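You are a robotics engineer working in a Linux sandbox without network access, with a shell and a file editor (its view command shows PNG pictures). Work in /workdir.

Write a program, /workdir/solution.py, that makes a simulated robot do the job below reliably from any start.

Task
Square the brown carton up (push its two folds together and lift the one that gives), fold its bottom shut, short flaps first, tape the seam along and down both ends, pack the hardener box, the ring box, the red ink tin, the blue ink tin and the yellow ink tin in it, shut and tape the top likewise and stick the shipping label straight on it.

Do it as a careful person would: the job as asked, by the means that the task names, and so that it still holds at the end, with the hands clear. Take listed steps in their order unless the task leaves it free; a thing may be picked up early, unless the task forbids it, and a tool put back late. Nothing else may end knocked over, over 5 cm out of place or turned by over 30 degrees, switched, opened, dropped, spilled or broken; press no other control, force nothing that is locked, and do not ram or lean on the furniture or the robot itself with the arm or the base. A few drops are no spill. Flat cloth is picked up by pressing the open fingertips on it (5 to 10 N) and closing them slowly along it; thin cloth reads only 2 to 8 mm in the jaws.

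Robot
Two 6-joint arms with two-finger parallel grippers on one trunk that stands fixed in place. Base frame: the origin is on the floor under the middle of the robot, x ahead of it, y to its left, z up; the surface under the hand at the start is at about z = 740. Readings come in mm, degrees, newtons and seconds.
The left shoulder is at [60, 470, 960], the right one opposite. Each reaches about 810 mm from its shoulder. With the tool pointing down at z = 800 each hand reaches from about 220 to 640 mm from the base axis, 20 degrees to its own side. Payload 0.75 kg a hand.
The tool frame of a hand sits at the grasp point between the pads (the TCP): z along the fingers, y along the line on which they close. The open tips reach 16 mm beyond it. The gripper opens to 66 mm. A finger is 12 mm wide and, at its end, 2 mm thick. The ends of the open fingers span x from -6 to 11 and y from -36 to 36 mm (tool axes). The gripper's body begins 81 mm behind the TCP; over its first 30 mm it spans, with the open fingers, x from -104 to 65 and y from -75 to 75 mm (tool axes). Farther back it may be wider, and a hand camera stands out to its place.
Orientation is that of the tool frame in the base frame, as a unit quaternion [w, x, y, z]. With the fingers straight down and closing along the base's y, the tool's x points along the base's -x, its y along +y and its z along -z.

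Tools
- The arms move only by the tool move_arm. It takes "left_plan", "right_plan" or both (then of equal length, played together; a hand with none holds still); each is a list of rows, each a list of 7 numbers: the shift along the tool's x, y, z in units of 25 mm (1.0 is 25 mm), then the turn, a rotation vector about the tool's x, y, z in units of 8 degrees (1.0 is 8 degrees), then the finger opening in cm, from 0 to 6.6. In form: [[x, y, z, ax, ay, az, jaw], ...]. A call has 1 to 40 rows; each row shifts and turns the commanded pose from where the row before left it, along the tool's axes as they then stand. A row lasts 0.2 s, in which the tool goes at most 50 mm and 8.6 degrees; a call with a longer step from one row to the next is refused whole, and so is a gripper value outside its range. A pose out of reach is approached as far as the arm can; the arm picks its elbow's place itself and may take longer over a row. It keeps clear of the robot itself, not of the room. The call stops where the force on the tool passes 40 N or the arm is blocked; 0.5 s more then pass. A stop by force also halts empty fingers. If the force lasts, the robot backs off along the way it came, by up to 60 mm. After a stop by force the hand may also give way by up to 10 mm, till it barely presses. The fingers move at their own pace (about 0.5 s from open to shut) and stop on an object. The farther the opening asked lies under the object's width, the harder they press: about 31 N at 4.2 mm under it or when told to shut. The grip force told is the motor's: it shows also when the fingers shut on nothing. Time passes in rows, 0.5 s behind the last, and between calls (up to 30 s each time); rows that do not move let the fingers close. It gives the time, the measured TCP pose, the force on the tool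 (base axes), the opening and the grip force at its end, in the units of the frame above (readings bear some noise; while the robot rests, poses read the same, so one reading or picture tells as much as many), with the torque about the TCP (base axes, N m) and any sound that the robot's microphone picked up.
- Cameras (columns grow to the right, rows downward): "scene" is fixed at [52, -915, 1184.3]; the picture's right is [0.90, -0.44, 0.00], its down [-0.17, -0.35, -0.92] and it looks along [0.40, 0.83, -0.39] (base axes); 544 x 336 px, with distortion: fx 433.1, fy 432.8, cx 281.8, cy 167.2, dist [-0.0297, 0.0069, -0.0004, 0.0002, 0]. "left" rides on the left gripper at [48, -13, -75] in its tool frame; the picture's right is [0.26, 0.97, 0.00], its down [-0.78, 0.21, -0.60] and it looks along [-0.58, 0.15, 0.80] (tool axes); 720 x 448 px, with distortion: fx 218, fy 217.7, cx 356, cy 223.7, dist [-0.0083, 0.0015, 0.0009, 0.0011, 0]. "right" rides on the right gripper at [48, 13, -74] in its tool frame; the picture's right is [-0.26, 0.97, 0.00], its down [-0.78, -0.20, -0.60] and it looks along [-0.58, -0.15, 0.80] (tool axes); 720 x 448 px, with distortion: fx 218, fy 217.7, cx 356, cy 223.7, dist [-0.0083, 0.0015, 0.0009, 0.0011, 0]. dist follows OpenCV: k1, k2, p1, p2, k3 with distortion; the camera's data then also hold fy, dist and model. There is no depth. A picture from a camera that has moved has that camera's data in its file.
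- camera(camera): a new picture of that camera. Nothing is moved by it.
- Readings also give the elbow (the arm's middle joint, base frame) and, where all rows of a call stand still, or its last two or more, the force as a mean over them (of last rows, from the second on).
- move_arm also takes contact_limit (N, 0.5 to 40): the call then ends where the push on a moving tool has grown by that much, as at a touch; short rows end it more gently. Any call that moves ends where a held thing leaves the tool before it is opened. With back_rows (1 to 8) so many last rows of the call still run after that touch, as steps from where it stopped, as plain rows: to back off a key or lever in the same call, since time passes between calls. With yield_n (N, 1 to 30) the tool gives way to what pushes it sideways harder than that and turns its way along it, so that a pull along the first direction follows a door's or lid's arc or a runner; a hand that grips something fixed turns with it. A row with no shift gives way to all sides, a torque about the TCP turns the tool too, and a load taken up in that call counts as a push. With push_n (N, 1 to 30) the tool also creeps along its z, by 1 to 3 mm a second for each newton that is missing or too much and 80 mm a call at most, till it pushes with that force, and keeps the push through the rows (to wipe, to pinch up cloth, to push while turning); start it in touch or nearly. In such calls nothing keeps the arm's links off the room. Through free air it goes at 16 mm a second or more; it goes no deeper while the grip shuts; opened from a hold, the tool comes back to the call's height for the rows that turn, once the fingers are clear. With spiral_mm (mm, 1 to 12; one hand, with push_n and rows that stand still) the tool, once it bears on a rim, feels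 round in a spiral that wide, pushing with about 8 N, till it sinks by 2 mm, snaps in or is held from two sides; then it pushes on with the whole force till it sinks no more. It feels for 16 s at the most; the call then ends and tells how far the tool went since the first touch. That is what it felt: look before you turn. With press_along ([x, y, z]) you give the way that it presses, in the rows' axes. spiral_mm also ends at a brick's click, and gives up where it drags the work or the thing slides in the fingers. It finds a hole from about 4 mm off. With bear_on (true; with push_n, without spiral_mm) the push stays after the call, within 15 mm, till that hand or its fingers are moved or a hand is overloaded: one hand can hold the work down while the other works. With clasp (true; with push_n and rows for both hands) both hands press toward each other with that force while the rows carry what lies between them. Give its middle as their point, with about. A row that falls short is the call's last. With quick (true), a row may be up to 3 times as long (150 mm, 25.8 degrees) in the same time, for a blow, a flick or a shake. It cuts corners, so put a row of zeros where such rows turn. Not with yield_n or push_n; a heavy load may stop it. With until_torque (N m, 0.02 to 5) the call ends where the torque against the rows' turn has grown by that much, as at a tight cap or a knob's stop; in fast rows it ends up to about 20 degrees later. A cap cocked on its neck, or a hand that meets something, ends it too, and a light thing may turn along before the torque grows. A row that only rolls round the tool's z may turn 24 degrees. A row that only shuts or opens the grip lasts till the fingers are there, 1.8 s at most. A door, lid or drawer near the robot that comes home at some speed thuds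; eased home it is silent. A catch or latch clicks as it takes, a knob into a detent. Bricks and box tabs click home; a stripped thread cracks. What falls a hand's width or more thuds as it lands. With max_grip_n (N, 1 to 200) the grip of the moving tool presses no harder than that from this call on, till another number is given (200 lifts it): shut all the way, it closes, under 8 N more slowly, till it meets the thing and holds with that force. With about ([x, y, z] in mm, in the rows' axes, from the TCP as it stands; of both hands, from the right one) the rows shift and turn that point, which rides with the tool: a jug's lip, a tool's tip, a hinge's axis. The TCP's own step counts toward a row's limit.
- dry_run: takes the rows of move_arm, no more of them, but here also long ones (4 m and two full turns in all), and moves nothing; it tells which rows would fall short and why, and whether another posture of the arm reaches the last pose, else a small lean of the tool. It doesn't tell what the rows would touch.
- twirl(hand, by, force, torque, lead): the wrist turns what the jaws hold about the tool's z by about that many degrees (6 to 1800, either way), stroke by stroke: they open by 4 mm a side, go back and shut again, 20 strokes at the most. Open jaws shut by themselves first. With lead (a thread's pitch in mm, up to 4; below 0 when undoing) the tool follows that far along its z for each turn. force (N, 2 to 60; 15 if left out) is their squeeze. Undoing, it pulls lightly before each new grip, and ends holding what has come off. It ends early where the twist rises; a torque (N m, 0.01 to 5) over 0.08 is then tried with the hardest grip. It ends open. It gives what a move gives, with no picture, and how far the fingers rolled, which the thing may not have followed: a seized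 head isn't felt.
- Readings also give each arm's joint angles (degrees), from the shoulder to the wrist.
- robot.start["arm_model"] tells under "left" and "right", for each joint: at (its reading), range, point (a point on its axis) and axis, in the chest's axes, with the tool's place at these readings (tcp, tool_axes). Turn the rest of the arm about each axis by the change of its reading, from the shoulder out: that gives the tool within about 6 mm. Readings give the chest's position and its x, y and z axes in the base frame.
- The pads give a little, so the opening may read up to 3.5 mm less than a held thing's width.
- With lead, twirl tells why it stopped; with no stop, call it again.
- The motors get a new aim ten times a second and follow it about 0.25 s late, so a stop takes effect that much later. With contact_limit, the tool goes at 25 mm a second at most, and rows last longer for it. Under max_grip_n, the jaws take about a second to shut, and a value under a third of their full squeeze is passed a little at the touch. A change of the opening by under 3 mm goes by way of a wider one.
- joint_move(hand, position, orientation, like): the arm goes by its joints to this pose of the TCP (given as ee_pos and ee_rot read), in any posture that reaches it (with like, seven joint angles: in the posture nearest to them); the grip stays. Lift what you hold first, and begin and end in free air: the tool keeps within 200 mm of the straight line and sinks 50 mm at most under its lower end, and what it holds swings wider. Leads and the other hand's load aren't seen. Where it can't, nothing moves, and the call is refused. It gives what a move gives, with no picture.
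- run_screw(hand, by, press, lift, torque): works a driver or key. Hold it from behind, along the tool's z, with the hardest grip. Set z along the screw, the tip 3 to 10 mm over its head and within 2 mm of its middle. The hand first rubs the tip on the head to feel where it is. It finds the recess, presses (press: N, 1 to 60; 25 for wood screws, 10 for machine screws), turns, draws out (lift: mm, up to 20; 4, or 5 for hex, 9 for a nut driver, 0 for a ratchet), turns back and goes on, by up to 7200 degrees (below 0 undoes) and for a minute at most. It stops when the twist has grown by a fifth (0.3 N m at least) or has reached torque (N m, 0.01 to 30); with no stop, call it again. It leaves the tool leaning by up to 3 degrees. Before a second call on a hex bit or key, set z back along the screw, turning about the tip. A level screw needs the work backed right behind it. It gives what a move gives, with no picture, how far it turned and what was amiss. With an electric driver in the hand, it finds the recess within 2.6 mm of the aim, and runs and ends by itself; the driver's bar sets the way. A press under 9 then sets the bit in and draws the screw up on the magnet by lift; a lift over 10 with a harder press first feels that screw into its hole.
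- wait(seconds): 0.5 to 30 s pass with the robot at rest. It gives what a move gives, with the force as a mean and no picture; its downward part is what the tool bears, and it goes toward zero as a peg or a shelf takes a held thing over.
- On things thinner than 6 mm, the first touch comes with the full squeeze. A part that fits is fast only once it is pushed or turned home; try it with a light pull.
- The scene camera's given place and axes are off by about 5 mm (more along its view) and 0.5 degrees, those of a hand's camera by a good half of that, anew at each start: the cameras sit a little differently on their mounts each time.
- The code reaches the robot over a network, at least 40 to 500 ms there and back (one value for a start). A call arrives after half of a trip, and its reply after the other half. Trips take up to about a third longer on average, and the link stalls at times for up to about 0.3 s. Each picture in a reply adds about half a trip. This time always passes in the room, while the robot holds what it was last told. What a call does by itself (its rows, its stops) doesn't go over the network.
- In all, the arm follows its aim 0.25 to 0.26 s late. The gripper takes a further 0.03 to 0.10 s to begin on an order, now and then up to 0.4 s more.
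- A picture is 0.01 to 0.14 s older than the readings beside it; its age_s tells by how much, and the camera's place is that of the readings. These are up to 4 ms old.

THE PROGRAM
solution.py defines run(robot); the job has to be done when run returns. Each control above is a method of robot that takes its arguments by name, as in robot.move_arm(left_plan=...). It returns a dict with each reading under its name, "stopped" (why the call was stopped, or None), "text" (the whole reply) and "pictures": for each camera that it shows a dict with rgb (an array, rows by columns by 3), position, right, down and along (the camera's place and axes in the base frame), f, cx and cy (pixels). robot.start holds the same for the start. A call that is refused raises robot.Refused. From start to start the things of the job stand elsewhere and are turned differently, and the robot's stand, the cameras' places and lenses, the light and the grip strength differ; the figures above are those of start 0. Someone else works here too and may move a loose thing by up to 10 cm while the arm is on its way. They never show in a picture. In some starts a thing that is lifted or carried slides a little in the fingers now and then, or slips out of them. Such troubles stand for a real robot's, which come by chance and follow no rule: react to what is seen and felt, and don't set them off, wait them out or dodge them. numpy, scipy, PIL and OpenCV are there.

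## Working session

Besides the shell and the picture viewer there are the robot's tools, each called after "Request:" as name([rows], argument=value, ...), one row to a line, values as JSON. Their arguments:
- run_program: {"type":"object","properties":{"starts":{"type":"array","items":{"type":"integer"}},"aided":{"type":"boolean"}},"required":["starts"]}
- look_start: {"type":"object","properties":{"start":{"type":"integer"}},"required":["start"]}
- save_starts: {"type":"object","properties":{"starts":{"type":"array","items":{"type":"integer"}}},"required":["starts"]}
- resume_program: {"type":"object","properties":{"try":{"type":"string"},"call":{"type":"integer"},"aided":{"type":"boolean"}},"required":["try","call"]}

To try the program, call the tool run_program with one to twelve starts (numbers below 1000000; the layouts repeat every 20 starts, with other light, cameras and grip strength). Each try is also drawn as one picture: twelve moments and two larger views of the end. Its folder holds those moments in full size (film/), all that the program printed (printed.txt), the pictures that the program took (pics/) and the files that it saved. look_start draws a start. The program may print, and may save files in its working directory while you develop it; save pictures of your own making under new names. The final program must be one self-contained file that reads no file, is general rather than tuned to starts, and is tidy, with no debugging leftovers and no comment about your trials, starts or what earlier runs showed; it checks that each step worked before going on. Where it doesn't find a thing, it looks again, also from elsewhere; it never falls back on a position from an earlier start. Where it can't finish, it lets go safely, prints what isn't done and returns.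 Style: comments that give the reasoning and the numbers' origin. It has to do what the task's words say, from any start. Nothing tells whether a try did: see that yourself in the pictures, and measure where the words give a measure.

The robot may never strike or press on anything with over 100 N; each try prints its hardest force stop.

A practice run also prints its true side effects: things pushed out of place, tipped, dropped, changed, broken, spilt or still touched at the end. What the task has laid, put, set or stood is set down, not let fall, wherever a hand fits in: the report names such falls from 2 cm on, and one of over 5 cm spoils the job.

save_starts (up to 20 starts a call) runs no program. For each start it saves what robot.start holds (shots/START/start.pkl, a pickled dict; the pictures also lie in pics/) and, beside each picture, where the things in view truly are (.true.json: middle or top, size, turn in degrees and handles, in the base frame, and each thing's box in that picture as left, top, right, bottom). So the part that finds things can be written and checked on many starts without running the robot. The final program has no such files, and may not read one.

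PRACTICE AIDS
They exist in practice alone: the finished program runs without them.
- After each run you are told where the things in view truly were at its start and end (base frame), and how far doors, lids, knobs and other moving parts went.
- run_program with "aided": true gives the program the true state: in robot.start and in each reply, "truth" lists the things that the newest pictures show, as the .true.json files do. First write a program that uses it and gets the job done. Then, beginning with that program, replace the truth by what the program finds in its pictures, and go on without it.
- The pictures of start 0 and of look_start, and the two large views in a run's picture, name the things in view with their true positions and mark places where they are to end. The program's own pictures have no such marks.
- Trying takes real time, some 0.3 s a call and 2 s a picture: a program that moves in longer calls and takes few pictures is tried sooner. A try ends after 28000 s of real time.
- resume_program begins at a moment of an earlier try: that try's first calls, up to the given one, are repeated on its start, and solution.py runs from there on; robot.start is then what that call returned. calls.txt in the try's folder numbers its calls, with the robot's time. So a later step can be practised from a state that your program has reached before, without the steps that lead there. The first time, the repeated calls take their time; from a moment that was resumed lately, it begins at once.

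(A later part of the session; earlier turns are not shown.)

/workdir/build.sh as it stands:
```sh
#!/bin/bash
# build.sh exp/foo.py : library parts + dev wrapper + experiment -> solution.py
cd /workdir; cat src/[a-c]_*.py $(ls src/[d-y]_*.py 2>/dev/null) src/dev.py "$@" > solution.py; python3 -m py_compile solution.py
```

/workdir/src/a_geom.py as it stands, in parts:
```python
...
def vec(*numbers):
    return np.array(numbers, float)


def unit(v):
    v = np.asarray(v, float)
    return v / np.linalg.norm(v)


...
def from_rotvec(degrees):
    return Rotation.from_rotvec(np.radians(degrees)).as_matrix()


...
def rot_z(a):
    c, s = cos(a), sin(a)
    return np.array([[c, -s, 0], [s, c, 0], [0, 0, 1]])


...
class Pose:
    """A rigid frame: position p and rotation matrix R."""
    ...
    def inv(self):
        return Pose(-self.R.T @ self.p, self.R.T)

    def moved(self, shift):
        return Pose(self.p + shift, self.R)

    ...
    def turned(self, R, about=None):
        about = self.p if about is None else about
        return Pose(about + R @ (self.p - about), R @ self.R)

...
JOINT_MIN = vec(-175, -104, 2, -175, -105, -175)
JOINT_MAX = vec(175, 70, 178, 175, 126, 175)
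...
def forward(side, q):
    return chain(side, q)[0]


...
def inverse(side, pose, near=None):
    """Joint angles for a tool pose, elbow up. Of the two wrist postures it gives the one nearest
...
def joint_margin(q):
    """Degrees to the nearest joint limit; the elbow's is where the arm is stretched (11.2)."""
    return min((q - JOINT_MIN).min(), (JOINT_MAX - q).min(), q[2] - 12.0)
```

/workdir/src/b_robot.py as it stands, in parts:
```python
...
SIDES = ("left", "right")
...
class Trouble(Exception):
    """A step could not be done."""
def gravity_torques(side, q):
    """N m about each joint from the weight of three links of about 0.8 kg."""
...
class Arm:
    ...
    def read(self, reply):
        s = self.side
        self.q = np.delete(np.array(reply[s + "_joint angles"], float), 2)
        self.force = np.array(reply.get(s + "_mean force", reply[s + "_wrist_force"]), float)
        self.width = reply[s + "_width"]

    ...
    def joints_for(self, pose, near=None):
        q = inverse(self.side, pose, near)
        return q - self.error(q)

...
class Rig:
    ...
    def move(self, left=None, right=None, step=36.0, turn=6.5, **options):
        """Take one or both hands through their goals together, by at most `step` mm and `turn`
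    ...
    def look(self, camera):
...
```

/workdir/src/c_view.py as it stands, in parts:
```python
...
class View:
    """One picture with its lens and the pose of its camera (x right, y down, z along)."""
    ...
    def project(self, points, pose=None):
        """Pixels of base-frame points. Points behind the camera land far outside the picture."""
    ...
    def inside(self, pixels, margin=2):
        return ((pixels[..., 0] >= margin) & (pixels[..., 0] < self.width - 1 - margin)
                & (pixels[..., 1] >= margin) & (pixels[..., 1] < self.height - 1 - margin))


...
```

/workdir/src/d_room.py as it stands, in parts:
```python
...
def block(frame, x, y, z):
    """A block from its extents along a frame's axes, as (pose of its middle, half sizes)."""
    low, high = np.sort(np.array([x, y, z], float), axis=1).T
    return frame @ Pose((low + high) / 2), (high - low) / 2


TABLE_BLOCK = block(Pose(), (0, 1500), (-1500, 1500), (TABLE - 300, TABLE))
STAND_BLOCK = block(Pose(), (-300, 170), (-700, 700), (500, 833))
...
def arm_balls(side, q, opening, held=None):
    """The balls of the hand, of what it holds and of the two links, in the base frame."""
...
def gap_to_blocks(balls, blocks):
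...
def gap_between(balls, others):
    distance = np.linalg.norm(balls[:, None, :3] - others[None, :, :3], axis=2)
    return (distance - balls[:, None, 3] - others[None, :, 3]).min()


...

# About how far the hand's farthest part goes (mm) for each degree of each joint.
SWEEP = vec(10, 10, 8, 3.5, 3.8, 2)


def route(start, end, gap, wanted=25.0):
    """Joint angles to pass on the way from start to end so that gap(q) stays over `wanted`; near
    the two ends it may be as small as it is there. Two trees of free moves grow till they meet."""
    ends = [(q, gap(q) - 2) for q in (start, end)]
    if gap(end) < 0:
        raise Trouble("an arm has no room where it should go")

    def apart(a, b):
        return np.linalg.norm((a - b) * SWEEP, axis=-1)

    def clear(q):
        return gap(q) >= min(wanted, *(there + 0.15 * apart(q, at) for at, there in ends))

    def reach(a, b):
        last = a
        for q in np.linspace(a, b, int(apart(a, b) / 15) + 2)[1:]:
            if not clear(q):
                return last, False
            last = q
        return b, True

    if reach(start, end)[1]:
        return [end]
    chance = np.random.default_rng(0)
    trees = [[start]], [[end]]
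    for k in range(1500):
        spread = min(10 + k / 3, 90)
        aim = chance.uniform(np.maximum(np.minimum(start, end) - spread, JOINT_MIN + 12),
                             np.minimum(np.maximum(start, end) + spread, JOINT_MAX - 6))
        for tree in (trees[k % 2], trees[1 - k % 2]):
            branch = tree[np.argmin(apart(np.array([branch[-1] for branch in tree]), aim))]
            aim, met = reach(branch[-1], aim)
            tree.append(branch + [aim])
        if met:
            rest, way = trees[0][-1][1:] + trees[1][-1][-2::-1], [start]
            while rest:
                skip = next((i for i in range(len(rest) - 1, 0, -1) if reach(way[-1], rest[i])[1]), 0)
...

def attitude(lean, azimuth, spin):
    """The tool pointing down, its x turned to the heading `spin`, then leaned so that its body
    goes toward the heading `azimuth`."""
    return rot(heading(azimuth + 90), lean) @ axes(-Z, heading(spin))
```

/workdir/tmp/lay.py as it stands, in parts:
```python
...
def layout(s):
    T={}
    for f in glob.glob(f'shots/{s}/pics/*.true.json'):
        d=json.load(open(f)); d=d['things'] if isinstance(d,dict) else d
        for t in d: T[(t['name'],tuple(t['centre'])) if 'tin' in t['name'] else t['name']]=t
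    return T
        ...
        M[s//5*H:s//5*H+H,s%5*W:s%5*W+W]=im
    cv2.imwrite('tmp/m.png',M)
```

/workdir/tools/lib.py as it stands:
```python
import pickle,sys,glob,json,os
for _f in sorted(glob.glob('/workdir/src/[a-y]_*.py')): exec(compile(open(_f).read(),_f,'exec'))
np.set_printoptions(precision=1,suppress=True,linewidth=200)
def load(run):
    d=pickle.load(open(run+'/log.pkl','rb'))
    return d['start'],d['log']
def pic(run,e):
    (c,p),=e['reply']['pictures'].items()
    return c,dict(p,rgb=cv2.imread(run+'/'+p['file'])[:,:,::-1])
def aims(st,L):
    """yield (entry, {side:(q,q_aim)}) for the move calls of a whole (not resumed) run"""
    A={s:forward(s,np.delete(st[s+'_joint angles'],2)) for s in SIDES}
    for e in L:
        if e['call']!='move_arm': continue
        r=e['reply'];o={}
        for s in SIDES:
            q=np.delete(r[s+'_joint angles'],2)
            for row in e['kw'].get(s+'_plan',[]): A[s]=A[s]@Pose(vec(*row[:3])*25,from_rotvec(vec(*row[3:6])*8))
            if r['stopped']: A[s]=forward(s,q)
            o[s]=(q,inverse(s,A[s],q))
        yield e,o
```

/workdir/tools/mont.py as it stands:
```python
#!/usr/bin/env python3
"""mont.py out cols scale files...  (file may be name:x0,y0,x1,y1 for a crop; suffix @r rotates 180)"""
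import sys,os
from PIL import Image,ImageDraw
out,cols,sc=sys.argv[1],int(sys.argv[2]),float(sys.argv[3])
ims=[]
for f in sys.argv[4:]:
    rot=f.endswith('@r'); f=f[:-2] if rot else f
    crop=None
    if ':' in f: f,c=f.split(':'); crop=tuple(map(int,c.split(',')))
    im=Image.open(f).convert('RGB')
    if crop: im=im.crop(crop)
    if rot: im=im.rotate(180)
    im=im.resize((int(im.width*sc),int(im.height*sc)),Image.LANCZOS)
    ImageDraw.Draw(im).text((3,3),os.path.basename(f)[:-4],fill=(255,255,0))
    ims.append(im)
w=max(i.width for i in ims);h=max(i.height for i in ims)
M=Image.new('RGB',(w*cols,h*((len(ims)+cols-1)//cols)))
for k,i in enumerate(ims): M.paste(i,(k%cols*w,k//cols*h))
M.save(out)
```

View /workdir/tmp/m.png

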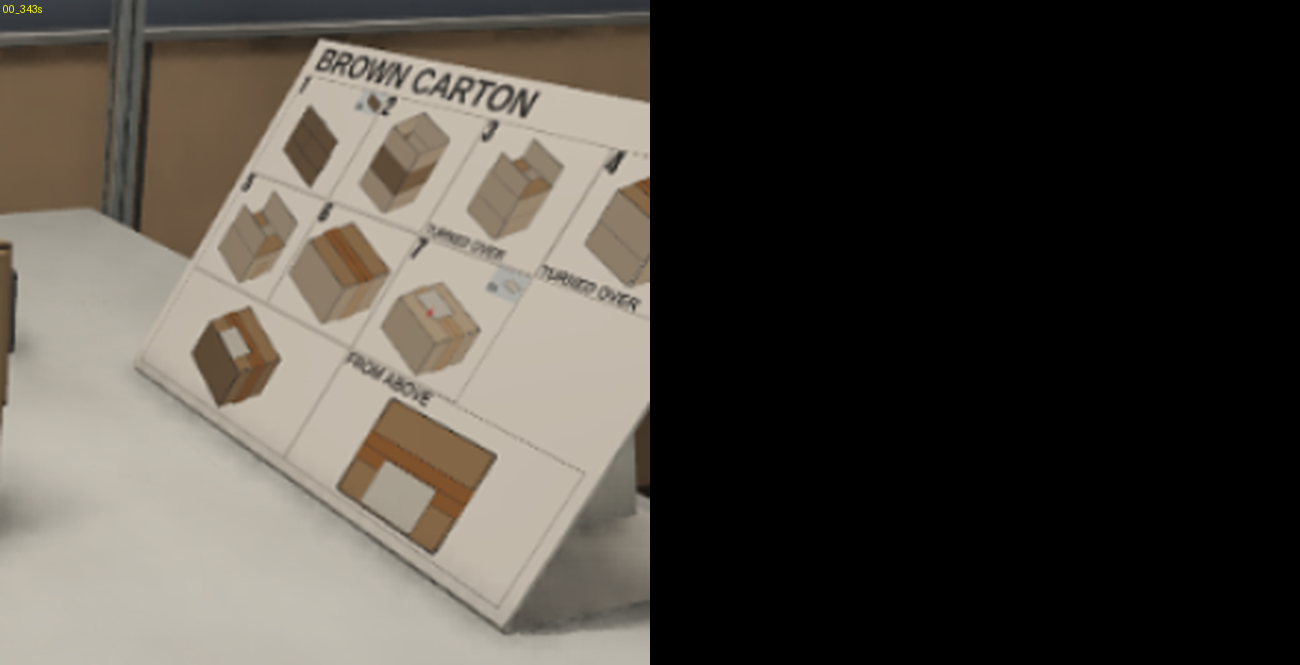

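```bash
cd /workdir; sed -i "s#cv2.imwrite('tmp/m.png',M)#cv2.imwrite('tmp/lay.png',M)#" tmp/lay.py; python3 tmp/lay.py
```

```text
(no output)
```

View /workdir/tmp/lay.png

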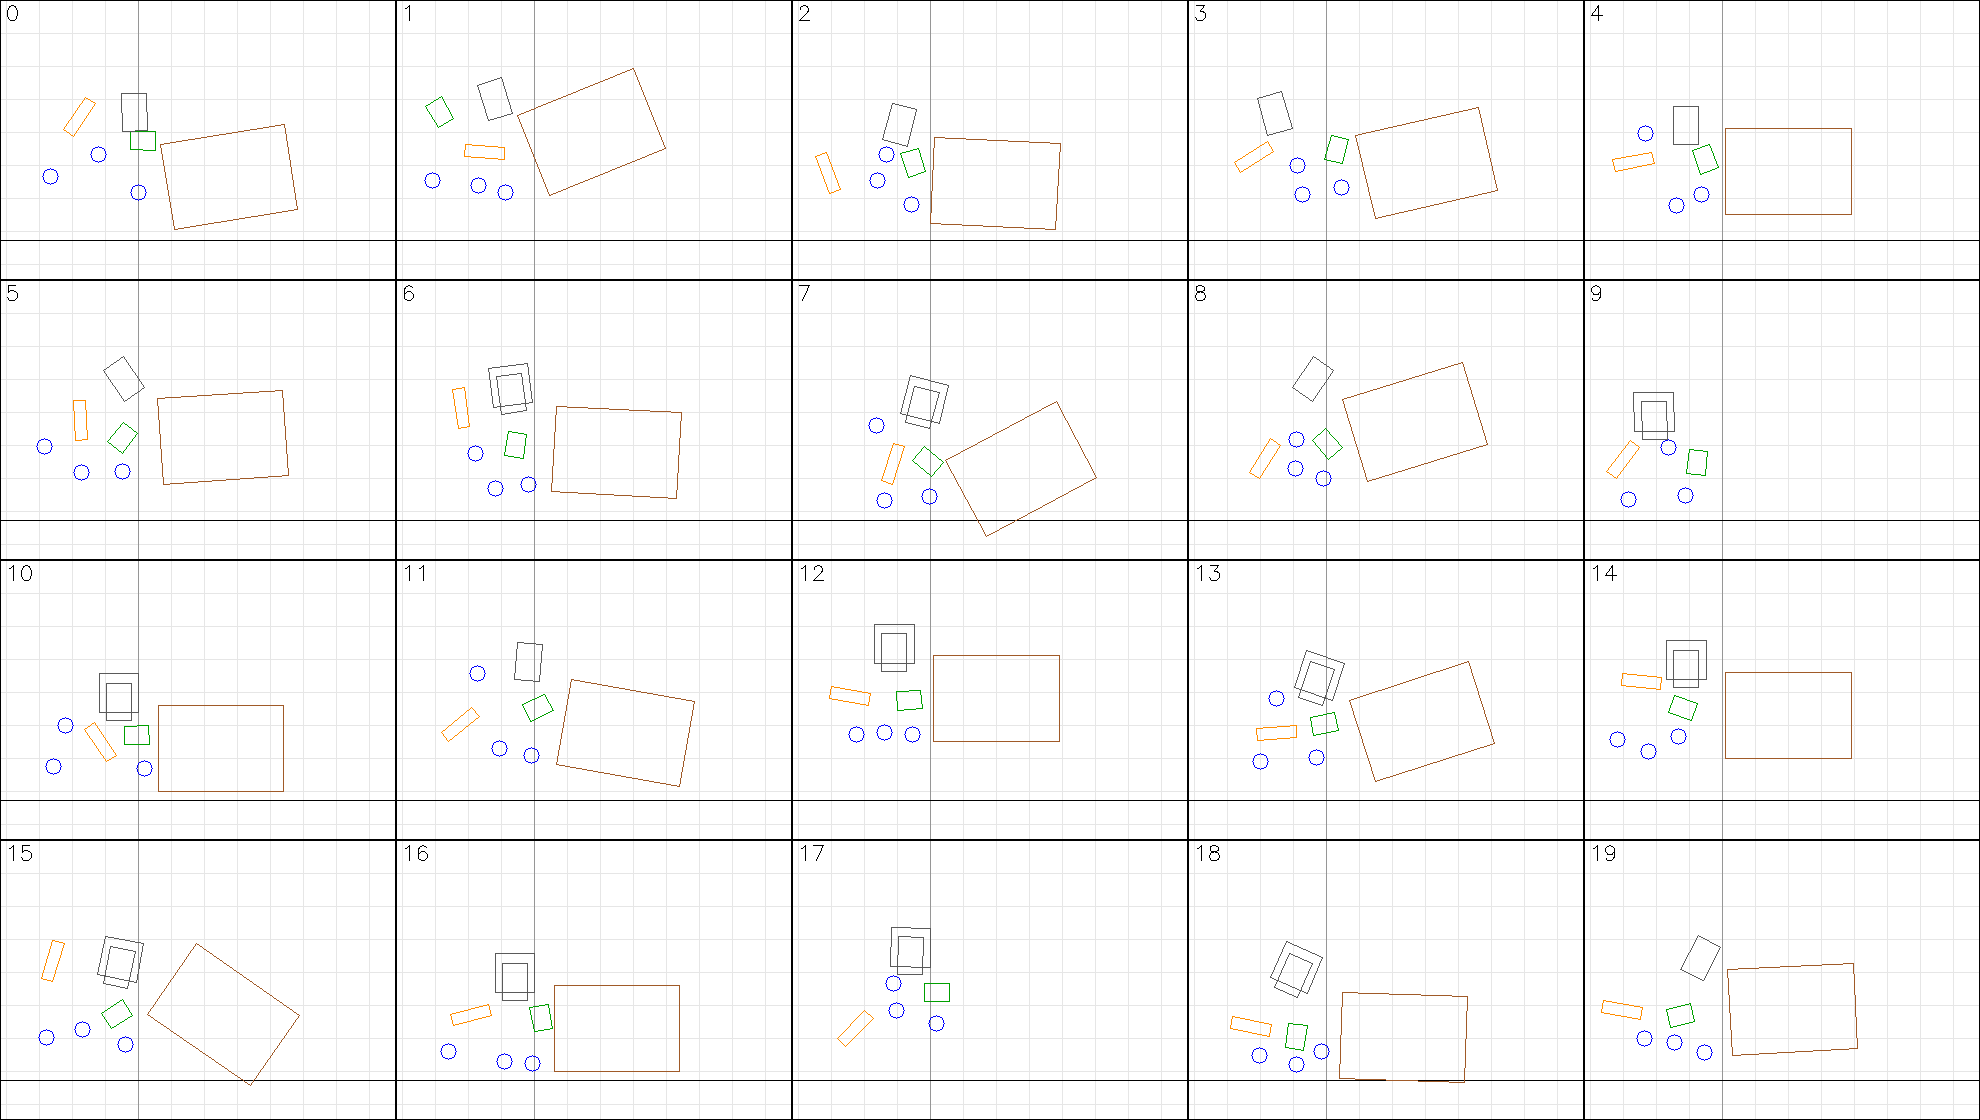

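```bash
cd /workdir; cat tmp/pnp.py tmp/cal.py; cat exp/e3.py; python3 tools/mont.py tmp/m.png 5 0.7 $(for i in $(seq 0 19); do echo shots/$i/pics/000_scene.png; done)
```

```text
exec(open('tools/lib.py').read())
def fit(v,C):
    # carton frame: x along the walls from left fold (-110) to right fold (270); y toward top flaps
    segs=[((54,130.5,12.3),(267,130.5,12.3),(0,1,0)),((54,-130.5,12.3),(267,-130.5,12.3),(0,-1,0)),
          ((270,-50,12.3),(270,50,12.3),(1,0,0)),((268,-128,12.3),(268,-54,12.3),(1,0,0)),((268,54,12.3),(268,128,12.3),(1,0,0)),
          ((-110,-48,5),(-110,48,5),(-1,0,0)),((-108,-128,3),(-108,-54,3),(-1,0,0)),((-108,54,3),(-108,128,3),(-1,0,0)),
          ((-106,130.5,3),(20,130.5,3),(0,1,0)),((-106,-130.5,3),(20,-130.5,3),(0,-1,0))]
    P=[];N=[];T=[]
    for a,b,n in segs:
        a,b=vec(*a),vec(*b)
        for t in np.linspace(0.03,0.97,int(np.linalg.norm(b-a)/5)): P.append(C@(a+t*(b-a)));N.append(C.R@vec(*n));T.append(C.R@unit(b-a))
    P=np.array(P);N=np.array(N);T=np.array(T)
    f=cv2.GaussianBlur(v.rgb.astype(np.float32),(0,0),0.8)
    sat=(f[...,0]-f[...,2])/(f[...,0]+10); br=f.max(2)
    pose=v.pose
    for w in (40,30,20,10,6,4,4):
        u=v.project(P,pose); t=v.project(P+T,pose)-u; n=np.c_[t[:,1],-t[:,0]]; n/=np.linalg.norm(n,axis=1)[:,None]+1e-9
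        n*=np.sign(((v.project(P+N,pose)-u)*n).sum(1))[:,None]
        s=np.arange(-w-3,w+3.1,0.5); px=u[:,None]+s[None,:,None]*n[:,None]
        S=sample(sat,px);B=sample(br,px);ins=v.inside(px)
        g=S[:,4:-8]-S[:,8:-4]; ok=(S[:,:-12]>0.25)&(S[:,12:]<0.2)&(B[:,12:]>70)&(B[:,:-12]>70)&ins[:,:-12]&ins[:,12:]
        g=np.where(ok,g,0); k=g.argmax(1); good=g.max(1)>0.08
        m=u+s[6:-6][k][:,None]*n
        def res(x): 
            q=Pose(pose.p+x[:3],pose.R@from_rotvec(x[3:]))
            return np.r_[((v.project(P[good],q)-m[good])*n[good]).sum(1),(q.p-v.pose.p)*0.002*w]
        r=least_squares(res,np.zeros(6),loss='cauchy',f_scale=max(w/6,0.7)); x=r.x
        pose=Pose(pose.p+x[:3],pose.R@from_rotvec(x[3:]))
    sd=np.sqrt(np.diag(np.linalg.inv(r.jac.T@r.jac+1e-9*np.eye(6))))
    return pose,good.sum(),np.median(np.abs(r.fun)),sd,(P[good],m[good],n[good])
out=[]
for run in sys.argv[1:]:
    st,L=load(run); t=[t for t in st['truth'] if t['name']=='brown carton'][0]
    b=[t for t in st['truth'] if t['name']=='brown carton back wall'][0]
    yaw=atan2(b['pivot'][1]-t['centre'][1],b['pivot'][0]-t['centre'][0])
    C=Pose([*t['centre'][:2],740],rot_z(yaw)); print(run,yaw)
    for e in L:
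        if e['call']=='move_arm': last=e['reply']
        if e['call']!='camera': continue
        side,p=pic(run,e); v=View(p); q=np.delete(last[side+'_joint angles'],2); T=forward(side,q)
        mount=T.inv()@v.pose
        pose,n,med,sd,obs=fit(v,C); true=pose@mount.inv()
        if np.linalg.norm(true.p-T.p)<30:

            out.append((run,side,q,{k:x for k,x in p.items() if k!="rgb"},obs,last[side+"_wrist_force"]))
pickle.dump(out,open('tmp/pnp.pkl','wb'))
exec(open('tools/lib.py').read())
np.set_printoptions(precision=2)
D=pickle.load(open('tmp/pnp.pkl','rb'))
def grav(side,q):
    T,pts,ax=chain(side,q); el,wr=pts[2],pts[3]
    ms=[(0.79,SHOULDER[side]+0.72*(el-SHOULDER[side]),1),(0.74,el+0.62*(wr-el),2),(0.85,wr+0.5*(T.p-wr)+T.R[:,0]*0,5)]
    return np.array([sum(np.cross(c-pts[j],-Z*m*9.81)@ax[j] for m,c,k in ms if k>=j)/1000 for j in range(6)])
for key in sorted({d[:2] for d in D}):
    E=[d for d in D if d[:2]==key]; side=key[1]
    V=[View(dict(d[3],rgb=np.zeros((448,720,3),np.uint8))) for d in E]
    G=[grav(side,d[2]) for d in E]
    for mode in (0,1,2):
        def res(x,per=False):
            r=[]
            for d,v,g in zip(E,V,G):
                q=d[2]; mount=forward(side,q).inv()@v.pose
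                dq=x[:6].copy()
                if mode>0: dq+=x[12:18]*g
                if mode>1: dq+=x[18:24]*np.tanh(g/0.05)
                pose=forward(side,q+dq)@mount@Pose(x[6:9],from_rotvec(x[9:12]))
                P,m,n=d[4]; r.append(((v.project(P,pose)-m)*n).sum(1))
            if per: return np.array([np.median(np.abs(a)) for a in r])
            return np.r_[np.concatenate(r)*0.3,x[:6]/2,x[6:9]/2,x[9:12]/.25,x[12:18]/2,x[18:]/2]
        s=least_squares(res,np.zeros(24),loss='soft_l1'); x=s.x
        print(key,mode,len(E),round(s.cost,1),x[:6],x[6:9],x[9:12],x[13:17],x[19:23],'med',res(x,True).mean().round(2),res(x,True).max().round(2))

def tip(p,R): return Pose(p,R).ahead(-TIP)
def main(rig,st):
    set_cal(rig,CAL4); L,R=rig.left,rig.right
    # gripper shape
    rig.move(left=Swing(Pose([400,130,880],DOWN)),right=Swing(Pose([380,-130,1000],axes([0,1,-0.45],-Z))))
    rig.look('right')
    rig.move(left=Swing(Pose([400,130,880],rot_z(-90)@DOWN))); rig.look('right')
    rig.grip(L,0); rig.look('right'); rig.look('left'); rig.grip(L,66)
    t=rig.robot.truth['brown carton']; C=Pose([*t['centre'][:2],740],rot_z(t['yaw'])); u=C.R[:,0]
    RL=axes(-Z*cos(25)+u*sin(25),-u); RR=axes(-Z*cos(18)-u*sin(18),u)
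    pl=C@vec(-122,0,0); pr=C@vec(288,0,0)
    rig.move(left=Swing(tip(pl+Z*70,RL)),right=Swing(tip(pr+Z*70,RR)))
    rig.move(left=tip(pl+Z*25,RL),right=tip(pr+Z*25,RR),step=15); tell(rig,'hover'); rig.settle(L,R); tell(rig,'settled','left right')
    rig.move(left=tip(pl-Z*0,RL),right=tip(pr+Z*2,RR),step=6); tell(rig,'down','left right scene')
    checkpoint(rig,'down')
    rig.move(right=tip(C@vec(262,0,3),RR),step=4); tell(rig,'push','left right')
    for a,r in ((6,150),(15,146),(30,142),(50,140),(70,140),(88,140),(100,140)):
        rig.move(right=tip(C@vec(110+r*cos(a),0,r*sin(a)),RR),step=8); tell(rig,f'a{a}','scene')
    checkpoint(rig,'up')
    rig.move(right=tip(C@vec(180,0,130),RR),step=8); tell(rig,'back','scene right')
```

View /workdir/tmp/m.png

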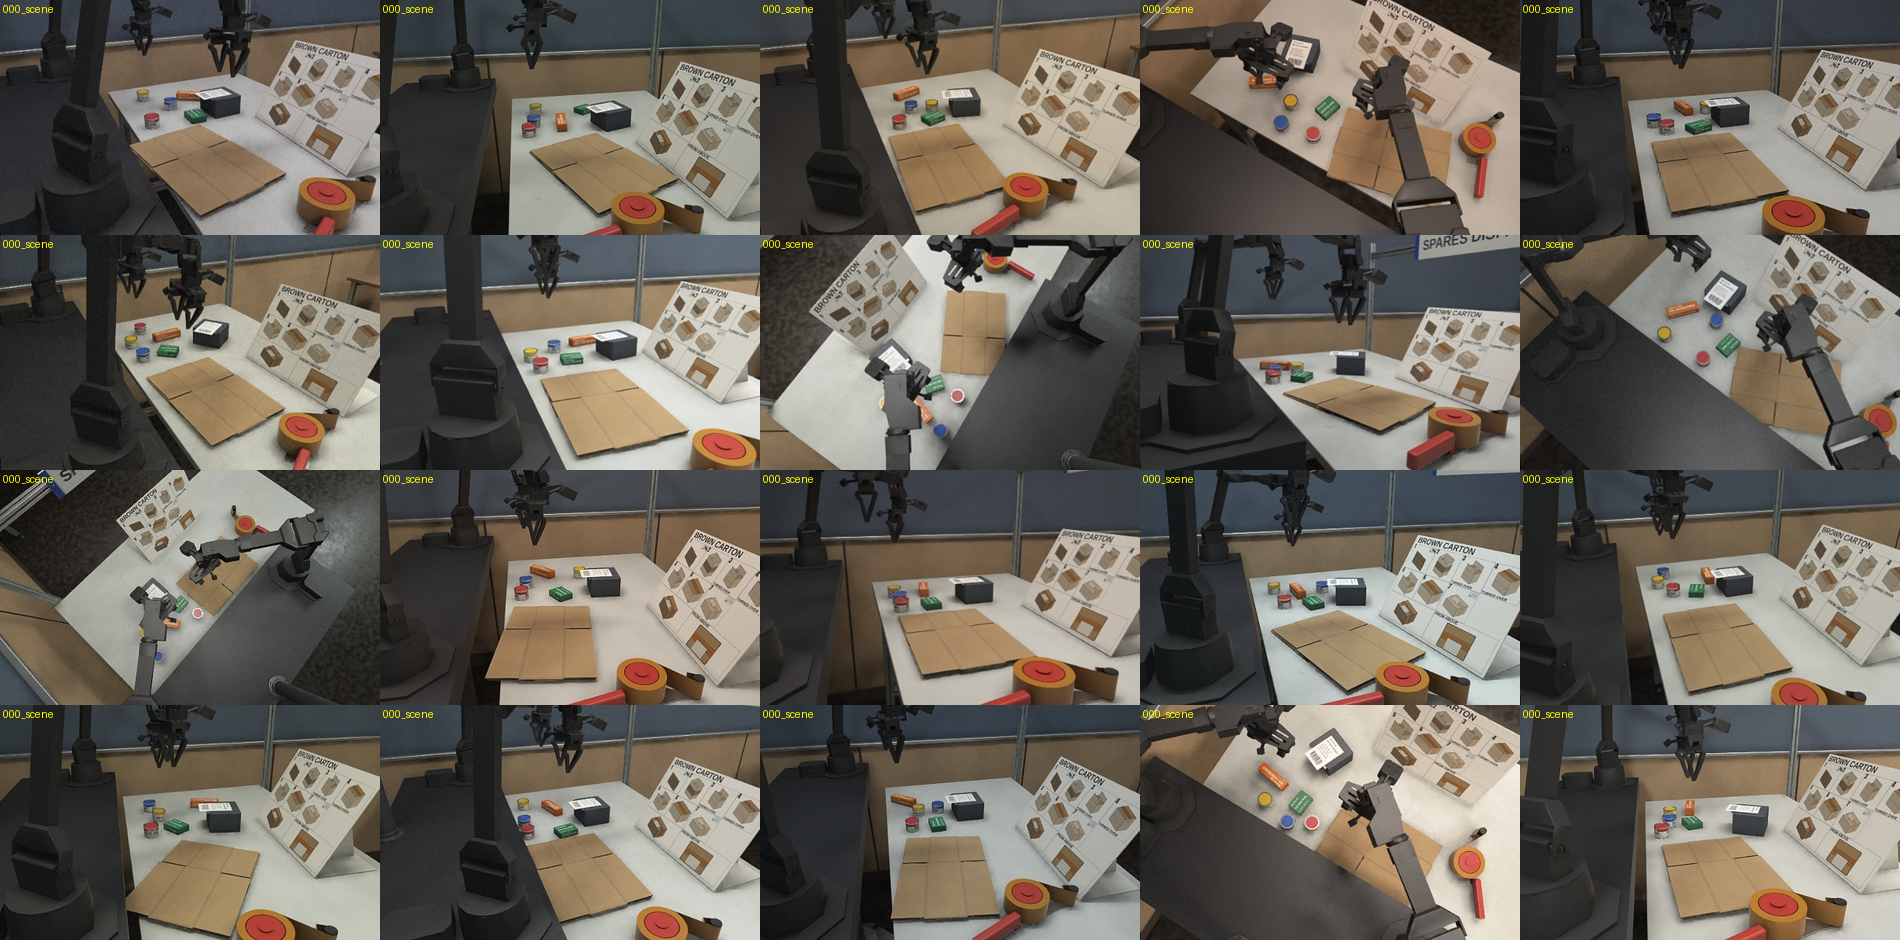

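```bash
cd /workdir; cat > tmp/fm.py <<'E'
exec(open('tools/lib.py').read())
def hulls(opening):
    sec=[(17,-7,8,3),(-10,-15,16,13),(-28,-21,22,23),(-40,-26,26,31),(-52,-28,28,34),(-64,-24,24,32),(-76,-20,20,36)]
    return [np.array([(x,s*(opening/2+y),z) for z,x0,x1,t in sec for x in (x0,x1) for y in (-1,t)],float) for s in (-1,1)]+[np.array([(x,y,z) for x in (-19,19) for y in (-77,-40,0,40,77) for z in (-74,-90)],float)]
ims=[]
for run,ns in (('runs/038_start4',[275]),('runs/006_start4',None),('runs/028_start4',None),('runs/013_start4',[7])):
    st,L=load(run); last=st; seen=set()
    for e in L:
        if e['call']=='move_arm': last=e['reply']
        if e['call']!='camera' or (ns and e['n'] not in ns): continue
        side,p=pic(run,e)
        if side=='scene': continue
        w=last[side+'_width']
        if (side,w>30) in seen: continue
        seen.add((side,w>30))
        v=View(p); T=forward(side,np.delete(last[side+'_joint angles'],2)); im=(255*(v.rgb/255)**.6).astype(np.uint8)
        for h in hulls(w):
            u=v.project(T@h); u=u[u[:,0]>-9000]
            cv2.polylines(im,[cv2.convexHull(u.astype(np.int32))],True,(0,255,0))
        ims.append(im)
print(len(ims)); ims=(ims+ims)[:6]
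cv2.imwrite('tmp/m.png',cv2.resize(np.vstack([np.hstack(ims[:3]),np.hstack(ims[3:6])]),None,fx=.7,fy=.7)[:,:,::-1])
E
python3 tmp/fm.py; python3 - <<'E'
import pickle
for s in range(20):
    d=pickle.load(open(f'/workdir/shots/{s}/start.pkl','rb')); p=d['pictures']
    print(s,d['left_ee_pos'],d['right_ee_pos'],[round(x) for x in p['scene']['position']],p['scene']['rgb'].shape,round(p['scene']['f']),p['left']['rgb'].shape,p['left']['f'],d['chest position'])
print(p['left']['position'],p['left']['right'])
E
```

```text
7
0 [332.2, 120.0, 986.9] [448.2, -261.7, 986.7] [52, -915, 1184] (336, 544, 3) 433 (448, 720, 3) 218.0 [0.0, 0.1, 960.0]
1 [355.5, 220.7, 1057.1] [331.5, -121.6, 1043.7] [300, -938, 1194] (336, 544, 3) 442 (448, 720, 3) 218.0 [0.1, -0.1, 960.0]
2 [267.4, 110.5, 1071.1] [323.5, -141.7, 1028.6] [79, -897, 1289] (336, 544, 3) 429 (448, 720, 3) 218.0 [0.1, -0.2, 960.1]
3 [341.8, 87.5, 986.4] [403.8, -229.0, 987.8] [40, -302, 1739] (336, 544, 3) 442 (448, 720, 3) 218.0 [-0.1, 0.1, 960.0]
4 [315.7, 159.2, 1068.7] [327.2, -131.9, 1008.8] [173, -906, 1134] (336, 544, 3) 442 (448, 720, 3) 218.0 [-0.1, -0.1, 959.8]
5 [328.7, 129.5, 982.4] [374.1, -184.1, 973.8] [7, -889, 1296] (336, 544, 3) 424 (448, 720, 3) 218.0 [0.2, 0.1, 960.1]
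6 [332.9, 119.7, 983.7] [260.9, -125.0, 1076.1] [70, -878, 1145] (336, 544, 3) 427 (448, 720, 3) 218.0 [-0.0, -0.0, 960.1]
7 [340.2, 96.2, 1007.3] [387.6, -274.8, 1065.0] [185, 113, 1704] (336, 544, 3) 348 (448, 720, 3) 218.0 [0.1, -0.1, 960.2]
8 [335.8, 109.6, 1042.1] [419.3, -283.9, 984.8] [21, -998, 1055] (336, 544, 3) 426 (448, 720, 3) 218.0 [0.2, 0.0, 960.0]
9 [398.3, 278.5, 1020.3] [339.9, -90.3, 997.7] [1, -136, 1765] (336, 544, 3) 425 (448, 720, 3) 218.0 [-0.0, -0.0, 960.2]
10 [335.9, 108.6, 1001.0] [328.4, -129.2, 995.8] [179, 108, 1810] (336, 544, 3) 303 (448, 720, 3) 218.0 [0.0, 0.1, 959.9]
11 [336.8, 105.9, 1003.1] [362.8, -207.2, 1025.6] [329, -1030, 1230] (336, 544, 3) 438 (448, 720, 3) 218.0 [0.2, 0.1, 960.0]
12 [376.4, 181.0, 969.4] [275.7, -84.7, 1053.4] [239, -933, 1075] (336, 544, 3) 442 (448, 720, 3) 218.0 [0.1, 0.1, 959.9]
13 [345.8, 69.8, 978.2] [303.1, -181.8, 1078.6] [148, -1020, 1161] (336, 544, 3) 442 (448, 720, 3) 218.0 [0.0, -0.1, 960.0]
14 [341.3, 241.5, 971.3] [335.2, -109.4, 1044.6] [198, -888, 1228] (336, 544, 3) 426 (448, 720, 3) 218.0 [-0.1, -0.0, 959.9]
15 [330.2, 126.6, 982.3] [331.1, -123.1, 1037.5] [191, -922, 1208] (336, 544, 3) 442 (448, 720, 3) 218.0 [-0.1, 0.1, 960.0]
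16 [323.3, 144.4, 1055.5] [323.8, -142.1, 1043.8] [57, -910, 1272] (336, 544, 3) 410 (448, 720, 3) 218.0 [0.0, -0.2, 960.1]
17 [280.1, 72.0, 1044.5] [303.2, -181.6, 1072.2] [280, -948, 1272] (336, 544, 3) 399 (448, 720, 3) 218.0 [0.0, 0.1, 959.9]
18 [371.8, 190.7, 990.6] [325.7, -136.3, 1035.8] [159, -150, 1814] (336, 544, 3) 427 (448, 720, 3) 218.0 [0.1, 0.1, 959.9]
19 [357.4, 217.5, 1035.4] [332.4, -116.0, 983.0] [220, -914, 1133] (336, 544, 3) 434 (448, 720, 3) 218.0 [-0.1, -0.0, 959.9]
[ 310.8  204.9 1110.5] [-0.2516  0.9677  0.017 ]
```

View /workdir/tmp/m.png

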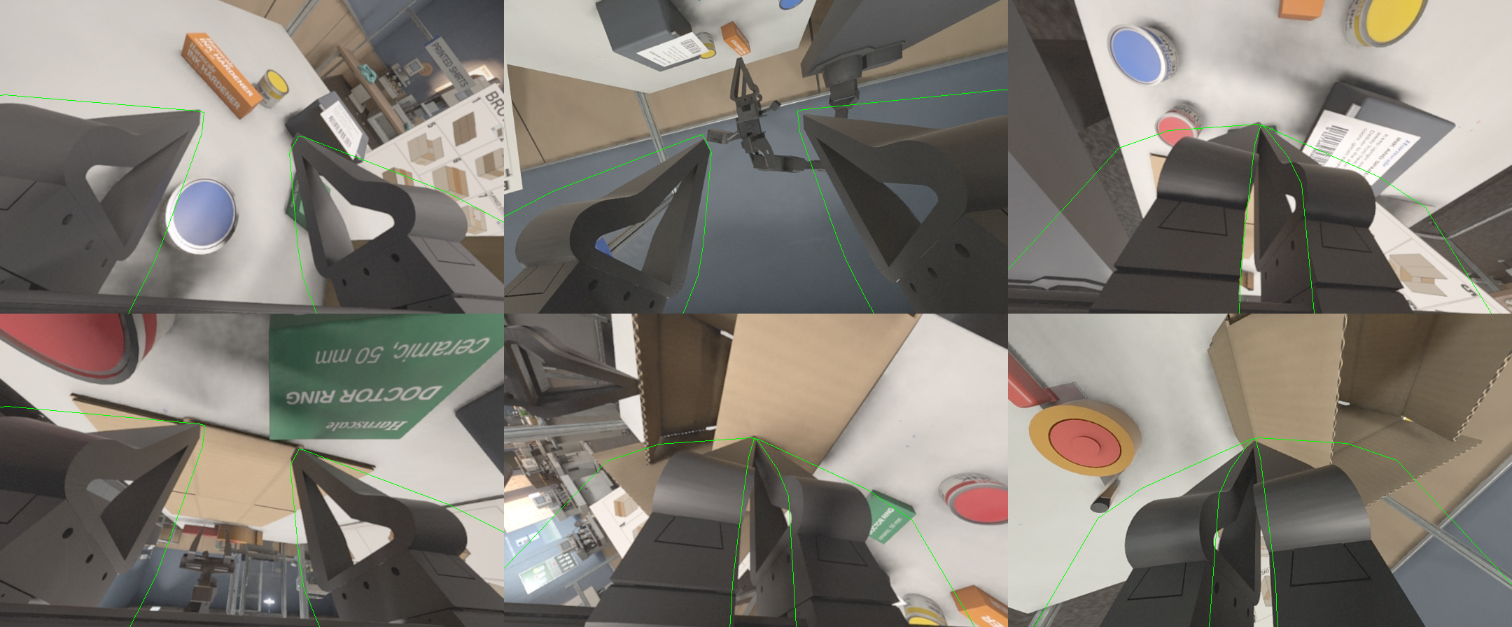

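```bash
cd /workdir; cat > tmp/design.py <<'E'
exec(open('tools/lib.py').read())
import itertools
src=open('tmp/lay.py').read().split("if __name__")[0]; exec(src)
st=pickle.load(open('shots/4/start.pkl','rb'))
sec=[(17,8,3),(-10,16,13),(-28,22,21),(-40,26,27),(-52,28,30),(-76,20,32)]
def mask(v,T,opening):
    m=np.ones((448,720),np.uint8); m[405:]=0
    for s in (-1,1):
        u=v.project(T@np.array([(x,s*(opening/2+y),z) for z,w,t in sec for x in (-w,w) for y in (-1,t)],float)); u=u[u[:,0]>-9000]
        cv2.fillConvexPoly(m,cv2.convexHull(u.astype(np.int32)),0)
    return m
cartons=[]
for s in (0,1,7,15,18,12):
    t=layout(s)['brown carton']; cartons.append(Pose([*t['centre'][:2],740],rot_z(t['yaw'])))
cs=[vec(-110,-130,5),vec(270,-130,10),vec(270,130,10),vec(-110,130,5)]
P0=np.vstack([np.linspace(a,b,12)[1:-1] for a,b in zip(cs,cs[1:]+cs[:1])]); T0=np.vstack([np.tile(unit(b-a),(10,1)) for a,b in zip(cs,cs[1:]+cs[:1])])
prior=np.r_[1,1,1,2.5,2.5,2.5, .15,.15,1,.4, 2,2,2,.25,.25,.25]
def err(side,q,x): return x[:6]+np.r_[0,x[6:10],0]*gravity_torques(side,q)
rng=np.random.default_rng(0)
cands={}
for side in SIDES:
    v=View(st['pictures'][side]); T=forward(side,np.delete(st[side+'_joint angles'],2)); on=T.inv()@v.pose; m=mask(v,T,66)
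    C=[]
    while len(C)<500:
        x=rng.choice(np.arange(200,501,50)); y=rng.choice(np.arange(-100,301,50) if side=='left' else np.arange(-650,-99,50)); z=rng.choice([900,950,1000,1050])
        lean=rng.choice([0,15,30,45,60]); az=rng.choice(np.arange(0,360,30)) if lean else 0; spin=rng.choice(np.arange(0,360,30))
        P=Pose([x,y,z],attitude(lean,az,spin)); q=inverse(side,P)
        if joint_margin(q)<10 or abs(q[4])<20 or abs(q[5])>150 or abs(q[3])>100: continue
        b=arm_balls(side,q,66)
        if (b[:,2]-b[:,3]).min()<870 or ((b[:,0]+b[:,3]>510+0.4*(b[:,2]-b[:,3]-740))).any(): continue
        def cam(x): return forward(side,q+err(side,q,x))@on@Pose(x[10:13],from_rotvec(x[13:16]))
        c0=cam(np.zeros(16)); cams=[cam(e*0.01) for e in np.diag(prior)]; H=[]; cnt=[]
        for Cc in cartons:
            Pw=Cc@P0; u=v.project(Pw,c0); ok=v.inside(u,8); ok[ok]=m[u[ok,1].astype(int),u[ok,0].astype(int)]>0
            t=v.project(Pw+T0@Cc.R.T,c0)-u; n=np.c_[t[:,1],-t[:,0]]; n/=np.linalg.norm(n,axis=1)[:,None]+1e-9
            J=[((v.project(Pw,c)-u)*n).sum(1)*100 for c in cams]+[((v.project(D@P0,c0)-u)*n).sum(1) for D in (Cc.moved(X),Cc.moved(Y),Cc.turned(rot_z(.3)))]
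            J=np.array(J).T[ok]; sig=np.hypot(0.8,1.5*218/np.linalg.norm(Pw[ok]-c0.p,axis=1)); J=J/sig[:,None]
            H.append(J.T@J); cnt.append(ok.sum())
        if np.mean(cnt)<8: continue
        C.append(((x,y,z,lean,az,spin),q,np.array(H),np.mean(cnt)))
    W=[]
    while len(W)<150:
        p=rng.uniform([250,-150,750],[500,300,950]) if side=='left' else rng.uniform([250,-600,750],[520,0,1050])
        q=inverse(side,Pose(p,attitude(rng.uniform(0,45),rng.uniform(0,360),rng.uniform(0,360))))
        if joint_margin(q)<4: continue
        W.append(np.array([(forward(side,q+err(side,q,e*.01))@(16*Z)-forward(side,q)@(16*Z))*100 for e in np.diag(prior)]).T)
    cands[side]=C,np.mean([w.T@w for w in W],0)
idx={'left':np.r_[0:16,32:35],'right':np.r_[16:32,32:35]}
def cost(sel):
    H=np.tile(np.diag(np.r_[np.ones(32),1e-3,1e-3,1e-3]),(len(cartons),1,1))
    for side in SIDES:
        for k in sel[side]: H[:,idx[side][:,None],idx[side]]+=cands[side][0][k][2]
    S=np.linalg.inv(H)
    return np.array([np.einsum('kij,ji->k',S[:,i[:16,None],i[:16]],cands[s][1]).mean() for s,i in idx.items()])
N=7
sel={s:list(range(N)) for s in SIDES}
for it in range(2):
    for j in range(N):
        for s in SIDES:
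            sel[s][j]=min(range(500),key=lambda k:cost({**sel,s:sel[s][:j]+[k]+sel[s][j+1:]}).sum()+(1e3 if k in sel[s][:j]+sel[s][j+1:] else 0))
    print(np.sqrt(cost(sel)).round(2).tolist())
for s in SIDES:
    for k in sorted(sel[s],key=lambda k:cands[s][0][k][1][5]): c=cands[s][0][k]; print(s,tuple(map(int,c[0])),c[1].round(),round(c[3]))
E
time python3 tmp/design.py
```

```text
[0.83, 1.02]
[0.83, 0.99]
left (500, 300, 1000, 45, 60, 30) [   5.   33.   63.   41.  102. -143.] 40
left (200, -50, 1050, 60, 150, 300) [  91.   17.   88.  -64.   58. -120.] 36
left (400, 50, 900, 60, 60, 60) [  32.   41.   78.   64.   74. -115.] 35
left (200, 50, 900, 30, 180, 0) [ 85.  20.  99. -34.  62. -79.] 22
left (250, 300, 950, 60, 90, 150) [ -1. -15. 151.  68.  70. -72.] 40
left (400, 50, 900, 30, 30, 150) [41. 50. 47. 28. 93. 10.] 22
left (250, 250, 900, 30, 120, 180) [ 44. -18. 148.  21.  23.  26.] 21
right (200, -650, 1000, 60, 240, 240) [ -81.    4.  118.   35.  108. -145.] 36
right (250, -150, 900, 30, 210, 60) [  69.   -1.  130.  -36.   32. -143.] 21
right (350, -250, 950, 30, 60, 270) [ 42.  23.  85.  -9. 101. -47.] 30
right (300, -200, 1050, 60, 240, 120) [ 38. -28. 138.  59.  22.  51.] 26
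right (350, -500, 900, 45, 210, 30) [-31. -12. 150.  71.  41.  63.] 31
right (200, -450, 950, 45, 150, 150) [ 79. -49. 161. -42.  87. 118.] 13
right (500, -150, 900, 0, 0, 90) [ 36.  43.  55.   0.  82. 126.] 27
real	0m18.569s
user	0m18.608s
sys	0m0.104s
```

```bash
cd /workdir; python3 - <<'E'
s=open('tmp/design.py').read()
s=s.replace("C.append(((x,y,z,lean,az,spin),q,np.array(H),np.mean(cnt)))",
"""G=GRID[side]; u=v.project(G,c0); ok=v.inside(u,15); ok[ok]=m2[u[ok,1].astype(int),u[ok,0].astype(int)]>0
        d=c0.p-G; dist=np.linalg.norm(d,axis=1); qual=ok*(d[:,2]/dist)*np.minimum(1,300/dist)
        C.append(((x,y,z,lean,az,spin),q,np.array(H),np.mean(cnt),qual))""")
s=s.replace("m=mask(v,T,66)","m=mask(v,T,66); m2=cv2.erode(m,np.ones((25,25)))")
s=s.replace("cands={}","""cands={}
GRID={'left':np.array([(x,y,775) for x in range(220,660,30) for y in range(-60,360,30)],float),'right':np.array([(x,y,775) for x in range(230,760,35) for y in range(-720,-100,35)],float)}""")
s=s.replace("if np.mean(cnt)<8: continue","").replace("rng.choice([900,950,1000,1050])","rng.choice([900,950,1000,1050,1100])")
s=s.replace("return np.array([np.einsum('kij,ji->k',S[:,i[:16,None],i[:16]],cands[s][1]).mean() for s,i in idx.items()])",
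"return np.array([np.einsum('kij,ji->k',S[:,i[:16,None],i[:16]],cands[s][1]).mean() for s,i in idx.items()]+[1.5*np.mean(1/(0.15+sum(cands[s][0][k][4] for k in sel[s]))) for s in SIDES])")
s=s.replace("N=7","N=8").replace("500:","900:").replace("range(500)","range(900)")
s+="""
for s in SIDES: c=sum(cands[s][0][k][4] for k in sel[s]); print(np.percentile(c,[0,2,10,50]), GRID[s][c<0.5].tolist())
"""
open('tmp/design2.py','w').write(s)
E
python3 tmp/design2.py
```

```text
[0.86, 0.96, 0.77, 0.94]
[0.82, 0.98, 0.78, 0.92]
left (350, -50, 1000, 30, 180, 330) [  70.   46.   35.  -28.   88. -142.] 29
left (400, 250, 1050, 30, 180, 0) [  42.   -6.  104.  -23.   61. -130.] 19
left (250, -50, 900, 60, 60, 60) [  53.   34.   91.   75.   55. -115.] 21
left (500, 250, 1000, 60, 60, 60) [   8.   39.   61.   55.  104. -111.] 40
left (250, 200, 1000, 60, 180, 330) [ 86.  -7. 131. -66.  71. -92.] 22
left (250, 300, 950, 60, 90, 150) [ -1. -15. 151.  68.  70. -72.] 40
left (450, 250, 1050, 15, 330, 90) [ 29.  31.  49.  -0. 116. -61.] 35
left (250, 50, 1000, 15, 150, 180) [ 70.  13.  86. -10.  70.  72.] 23
right (200, -650, 1000, 60, 240, 240) [ -81.    4.  118.   35.  108. -145.] 36
right (200, -300, 1050, 45, 180, 0) [ 90. -36. 135. -45.  84. -83.] 33
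right (350, -650, 1100, 0, 0, 180) [-32.  -3.  86.   0.  97. -32.] 16
right (300, -150, 900, 45, 90, 270) [ 63.  41.  71. -20. 109. -27.] 29
right (350, -550, 1050, 45, 270, 150) [-37.   2. 100.  36. 105.  -7.] 35
right (350, -300, 950, 60, 150, 270) [ 61.   3. 131. -66.  71.  10.] 21
right (450, -200, 1000, 45, 270, 150) [18. 13. 96. 48. 64. 29.] 20
right (500, -300, 950, 15, 180, 60) [ 24.  16.  92.  -7.  59. 147.] 25
[0.8 1.4 1.6 2.4] []
[0.5 0.7 1.  1.7] [[755.0, -720.0, 775.0]]
```

```bash
cd /workdir; python3 - <<'E'
p='src/d_room.py'; s=open(p).read()
a=s.index("# About how far the hand's farthest part"); b=s.index("def attitude(")
s=s[:a]+'''# About how far the hand's farthest part goes (mm) for each degree of each joint.
SWEEP = vec(10, 10, 8, 3.5, 3.8, 2)


def route(start, end, gap, wanted=25.0):
    """Joint angles (one row for each arm) to pass on the way from start to end so that gap(q)
    stays over `wanted`; near the two ends it may be as small as it is there. Two trees of free
    moves grow till they meet."""
    ends = [(q, gap(q) - 2) for q in (start, end)]
    if gap(end) < 0:
        raise Trouble("an arm has no room where it should go")

    def apart(a, b):
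        return np.linalg.norm((a - b) * SWEEP, axis=-1).max(-1)

    def clear(q):
        return gap(q) >= min(wanted, *(there + 0.1 * apart(q, at) for at, there in ends))

    def reach(a, b):
        last = a
        for q in np.linspace(a, b, int(apart(a, b) / 15) + 2)[1:]:
            if not clear(q):
                return last, False
            last = q
        return b, True

    if reach(start, end)[1]:
        return [end]
    chance = np.random.default_rng(0)
    trees = [[start]], [[end]]
    for k in range(1500):
        spread = min(10 + k / 3, 90)
        low = np.clip(np.minimum(start, end) - spread, JOINT_MIN + 12, JOINT_MAX - 6)
        high = np.clip(np.maximum(start, end) + spread, JOINT_MIN + 12, JOINT_MAX - 6)
        aim = chance.uniform(low, high)
        for tree in (trees[k % 2], trees[1 - k % 2]):
            branch = tree[np.argmin(apart(np.array([branch[-1] for branch in tree]), aim))]
            aim, met = reach(branch[-1], aim)
            tree.append(branch + [aim])
        if met:
            rest, way = trees[0][-1][1:] + trees[1][-1][-2::-1], [start]
            while rest:
                skip = next((i for i in range(len(rest) - 1, 0, -1) if reach(way[-1], rest[i])[1]), 0)
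                way.append(rest[skip])
                rest = rest[skip + 1:]
            return way[1:]
    raise Trouble("an arm finds no free way")


def balls_of(arm, q=None):
    q = arm.q if q is None else q
    return arm_balls(arm.side, q + arm.offsets, max(arm.jaw, arm.width), arm.held)


def travel(rig, blocks, **ends):
    """Take one or both arms through free air to poses or to joint angles."""
    arms = [rig.arms[side] for side in ends]
    end = np.array([arm.joints_for(e) if isinstance(e, Pose) else e for arm, e in zip(arms, ends.values())])
    resting = [balls_of(arm) for arm in rig.arms.values() if arm not in arms]
    blocks = [TABLE_BLOCK, STAND_BLOCK, *blocks]

    def gap(joints):
        moving = [balls_of(arm, q) for arm, q in zip(arms, joints)]
        return min(gap_to_blocks(np.vstack(moving), blocks), gap_between(*moving, *resting) - 10)

    way = route(np.array([arm.goal_q for arm in arms]), end, gap)
    stopped = rig.move(**{side: [joints[k] for joints in way] for k, side in enumerate(ends)})
    if stopped:
        raise Trouble(f"an arm was stopped on its way ({stopped})")


'''+s[b:]
open(p,'w').write(s)
E
cat > exp/s1.py <<'E'

SURVEY = {"left": [(250, 50, 1000, 15, 150, 180), (250, 300, 950, 60, 90, 150), (450, 250, 1050, 15, 330, 90),
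                   (500, 250, 1000, 60, 60, 60), (250, -50, 900, 60, 60, 60), (400, 250, 1050, 30, 180, 0),
                   (350, -50, 1000, 30, 180, 330), (250, 200, 1000, 60, 180, 330)],
          "right": [(500, -300, 950, 15, 180, 60), (450, -200, 1000, 45, 270, 150), (300, -150, 900, 45, 90, 270),
                    (350, -300, 950, 60, 150, 270), (200, -300, 1050, 45, 180, 0), (350, -650, 1100, 0, 0, 180),
                    (220, -580, 1000, 55, 240, 230), (350, -550, 1050, 45, 270, 150)]}
def main(rig,st):
    for views in zip(*SURVEY.values()):
        travel(rig,[block(Pose(),(0,900),(-900,900),(700,830)),block(Pose(),(620,900),(-600,100),(700,1020))],**{s:Pose(v[:3],attitude(*v[3:])) for s,v in zip(SIDES,views)})
        rig.look('left'); rig.look('right')
    rig.look('scene')
E
./build.sh exp/s1.py && for s in 0 9 12 13; do tools/mock.py $s; done
```

```text
mock: robot time 35 s, cpu 0.5 s
mock: robot time 35 s, cpu 0.5 s
mock: robot time 35 s, cpu 0.5 s
mock: robot time 35 s, cpu 0.5 s
```

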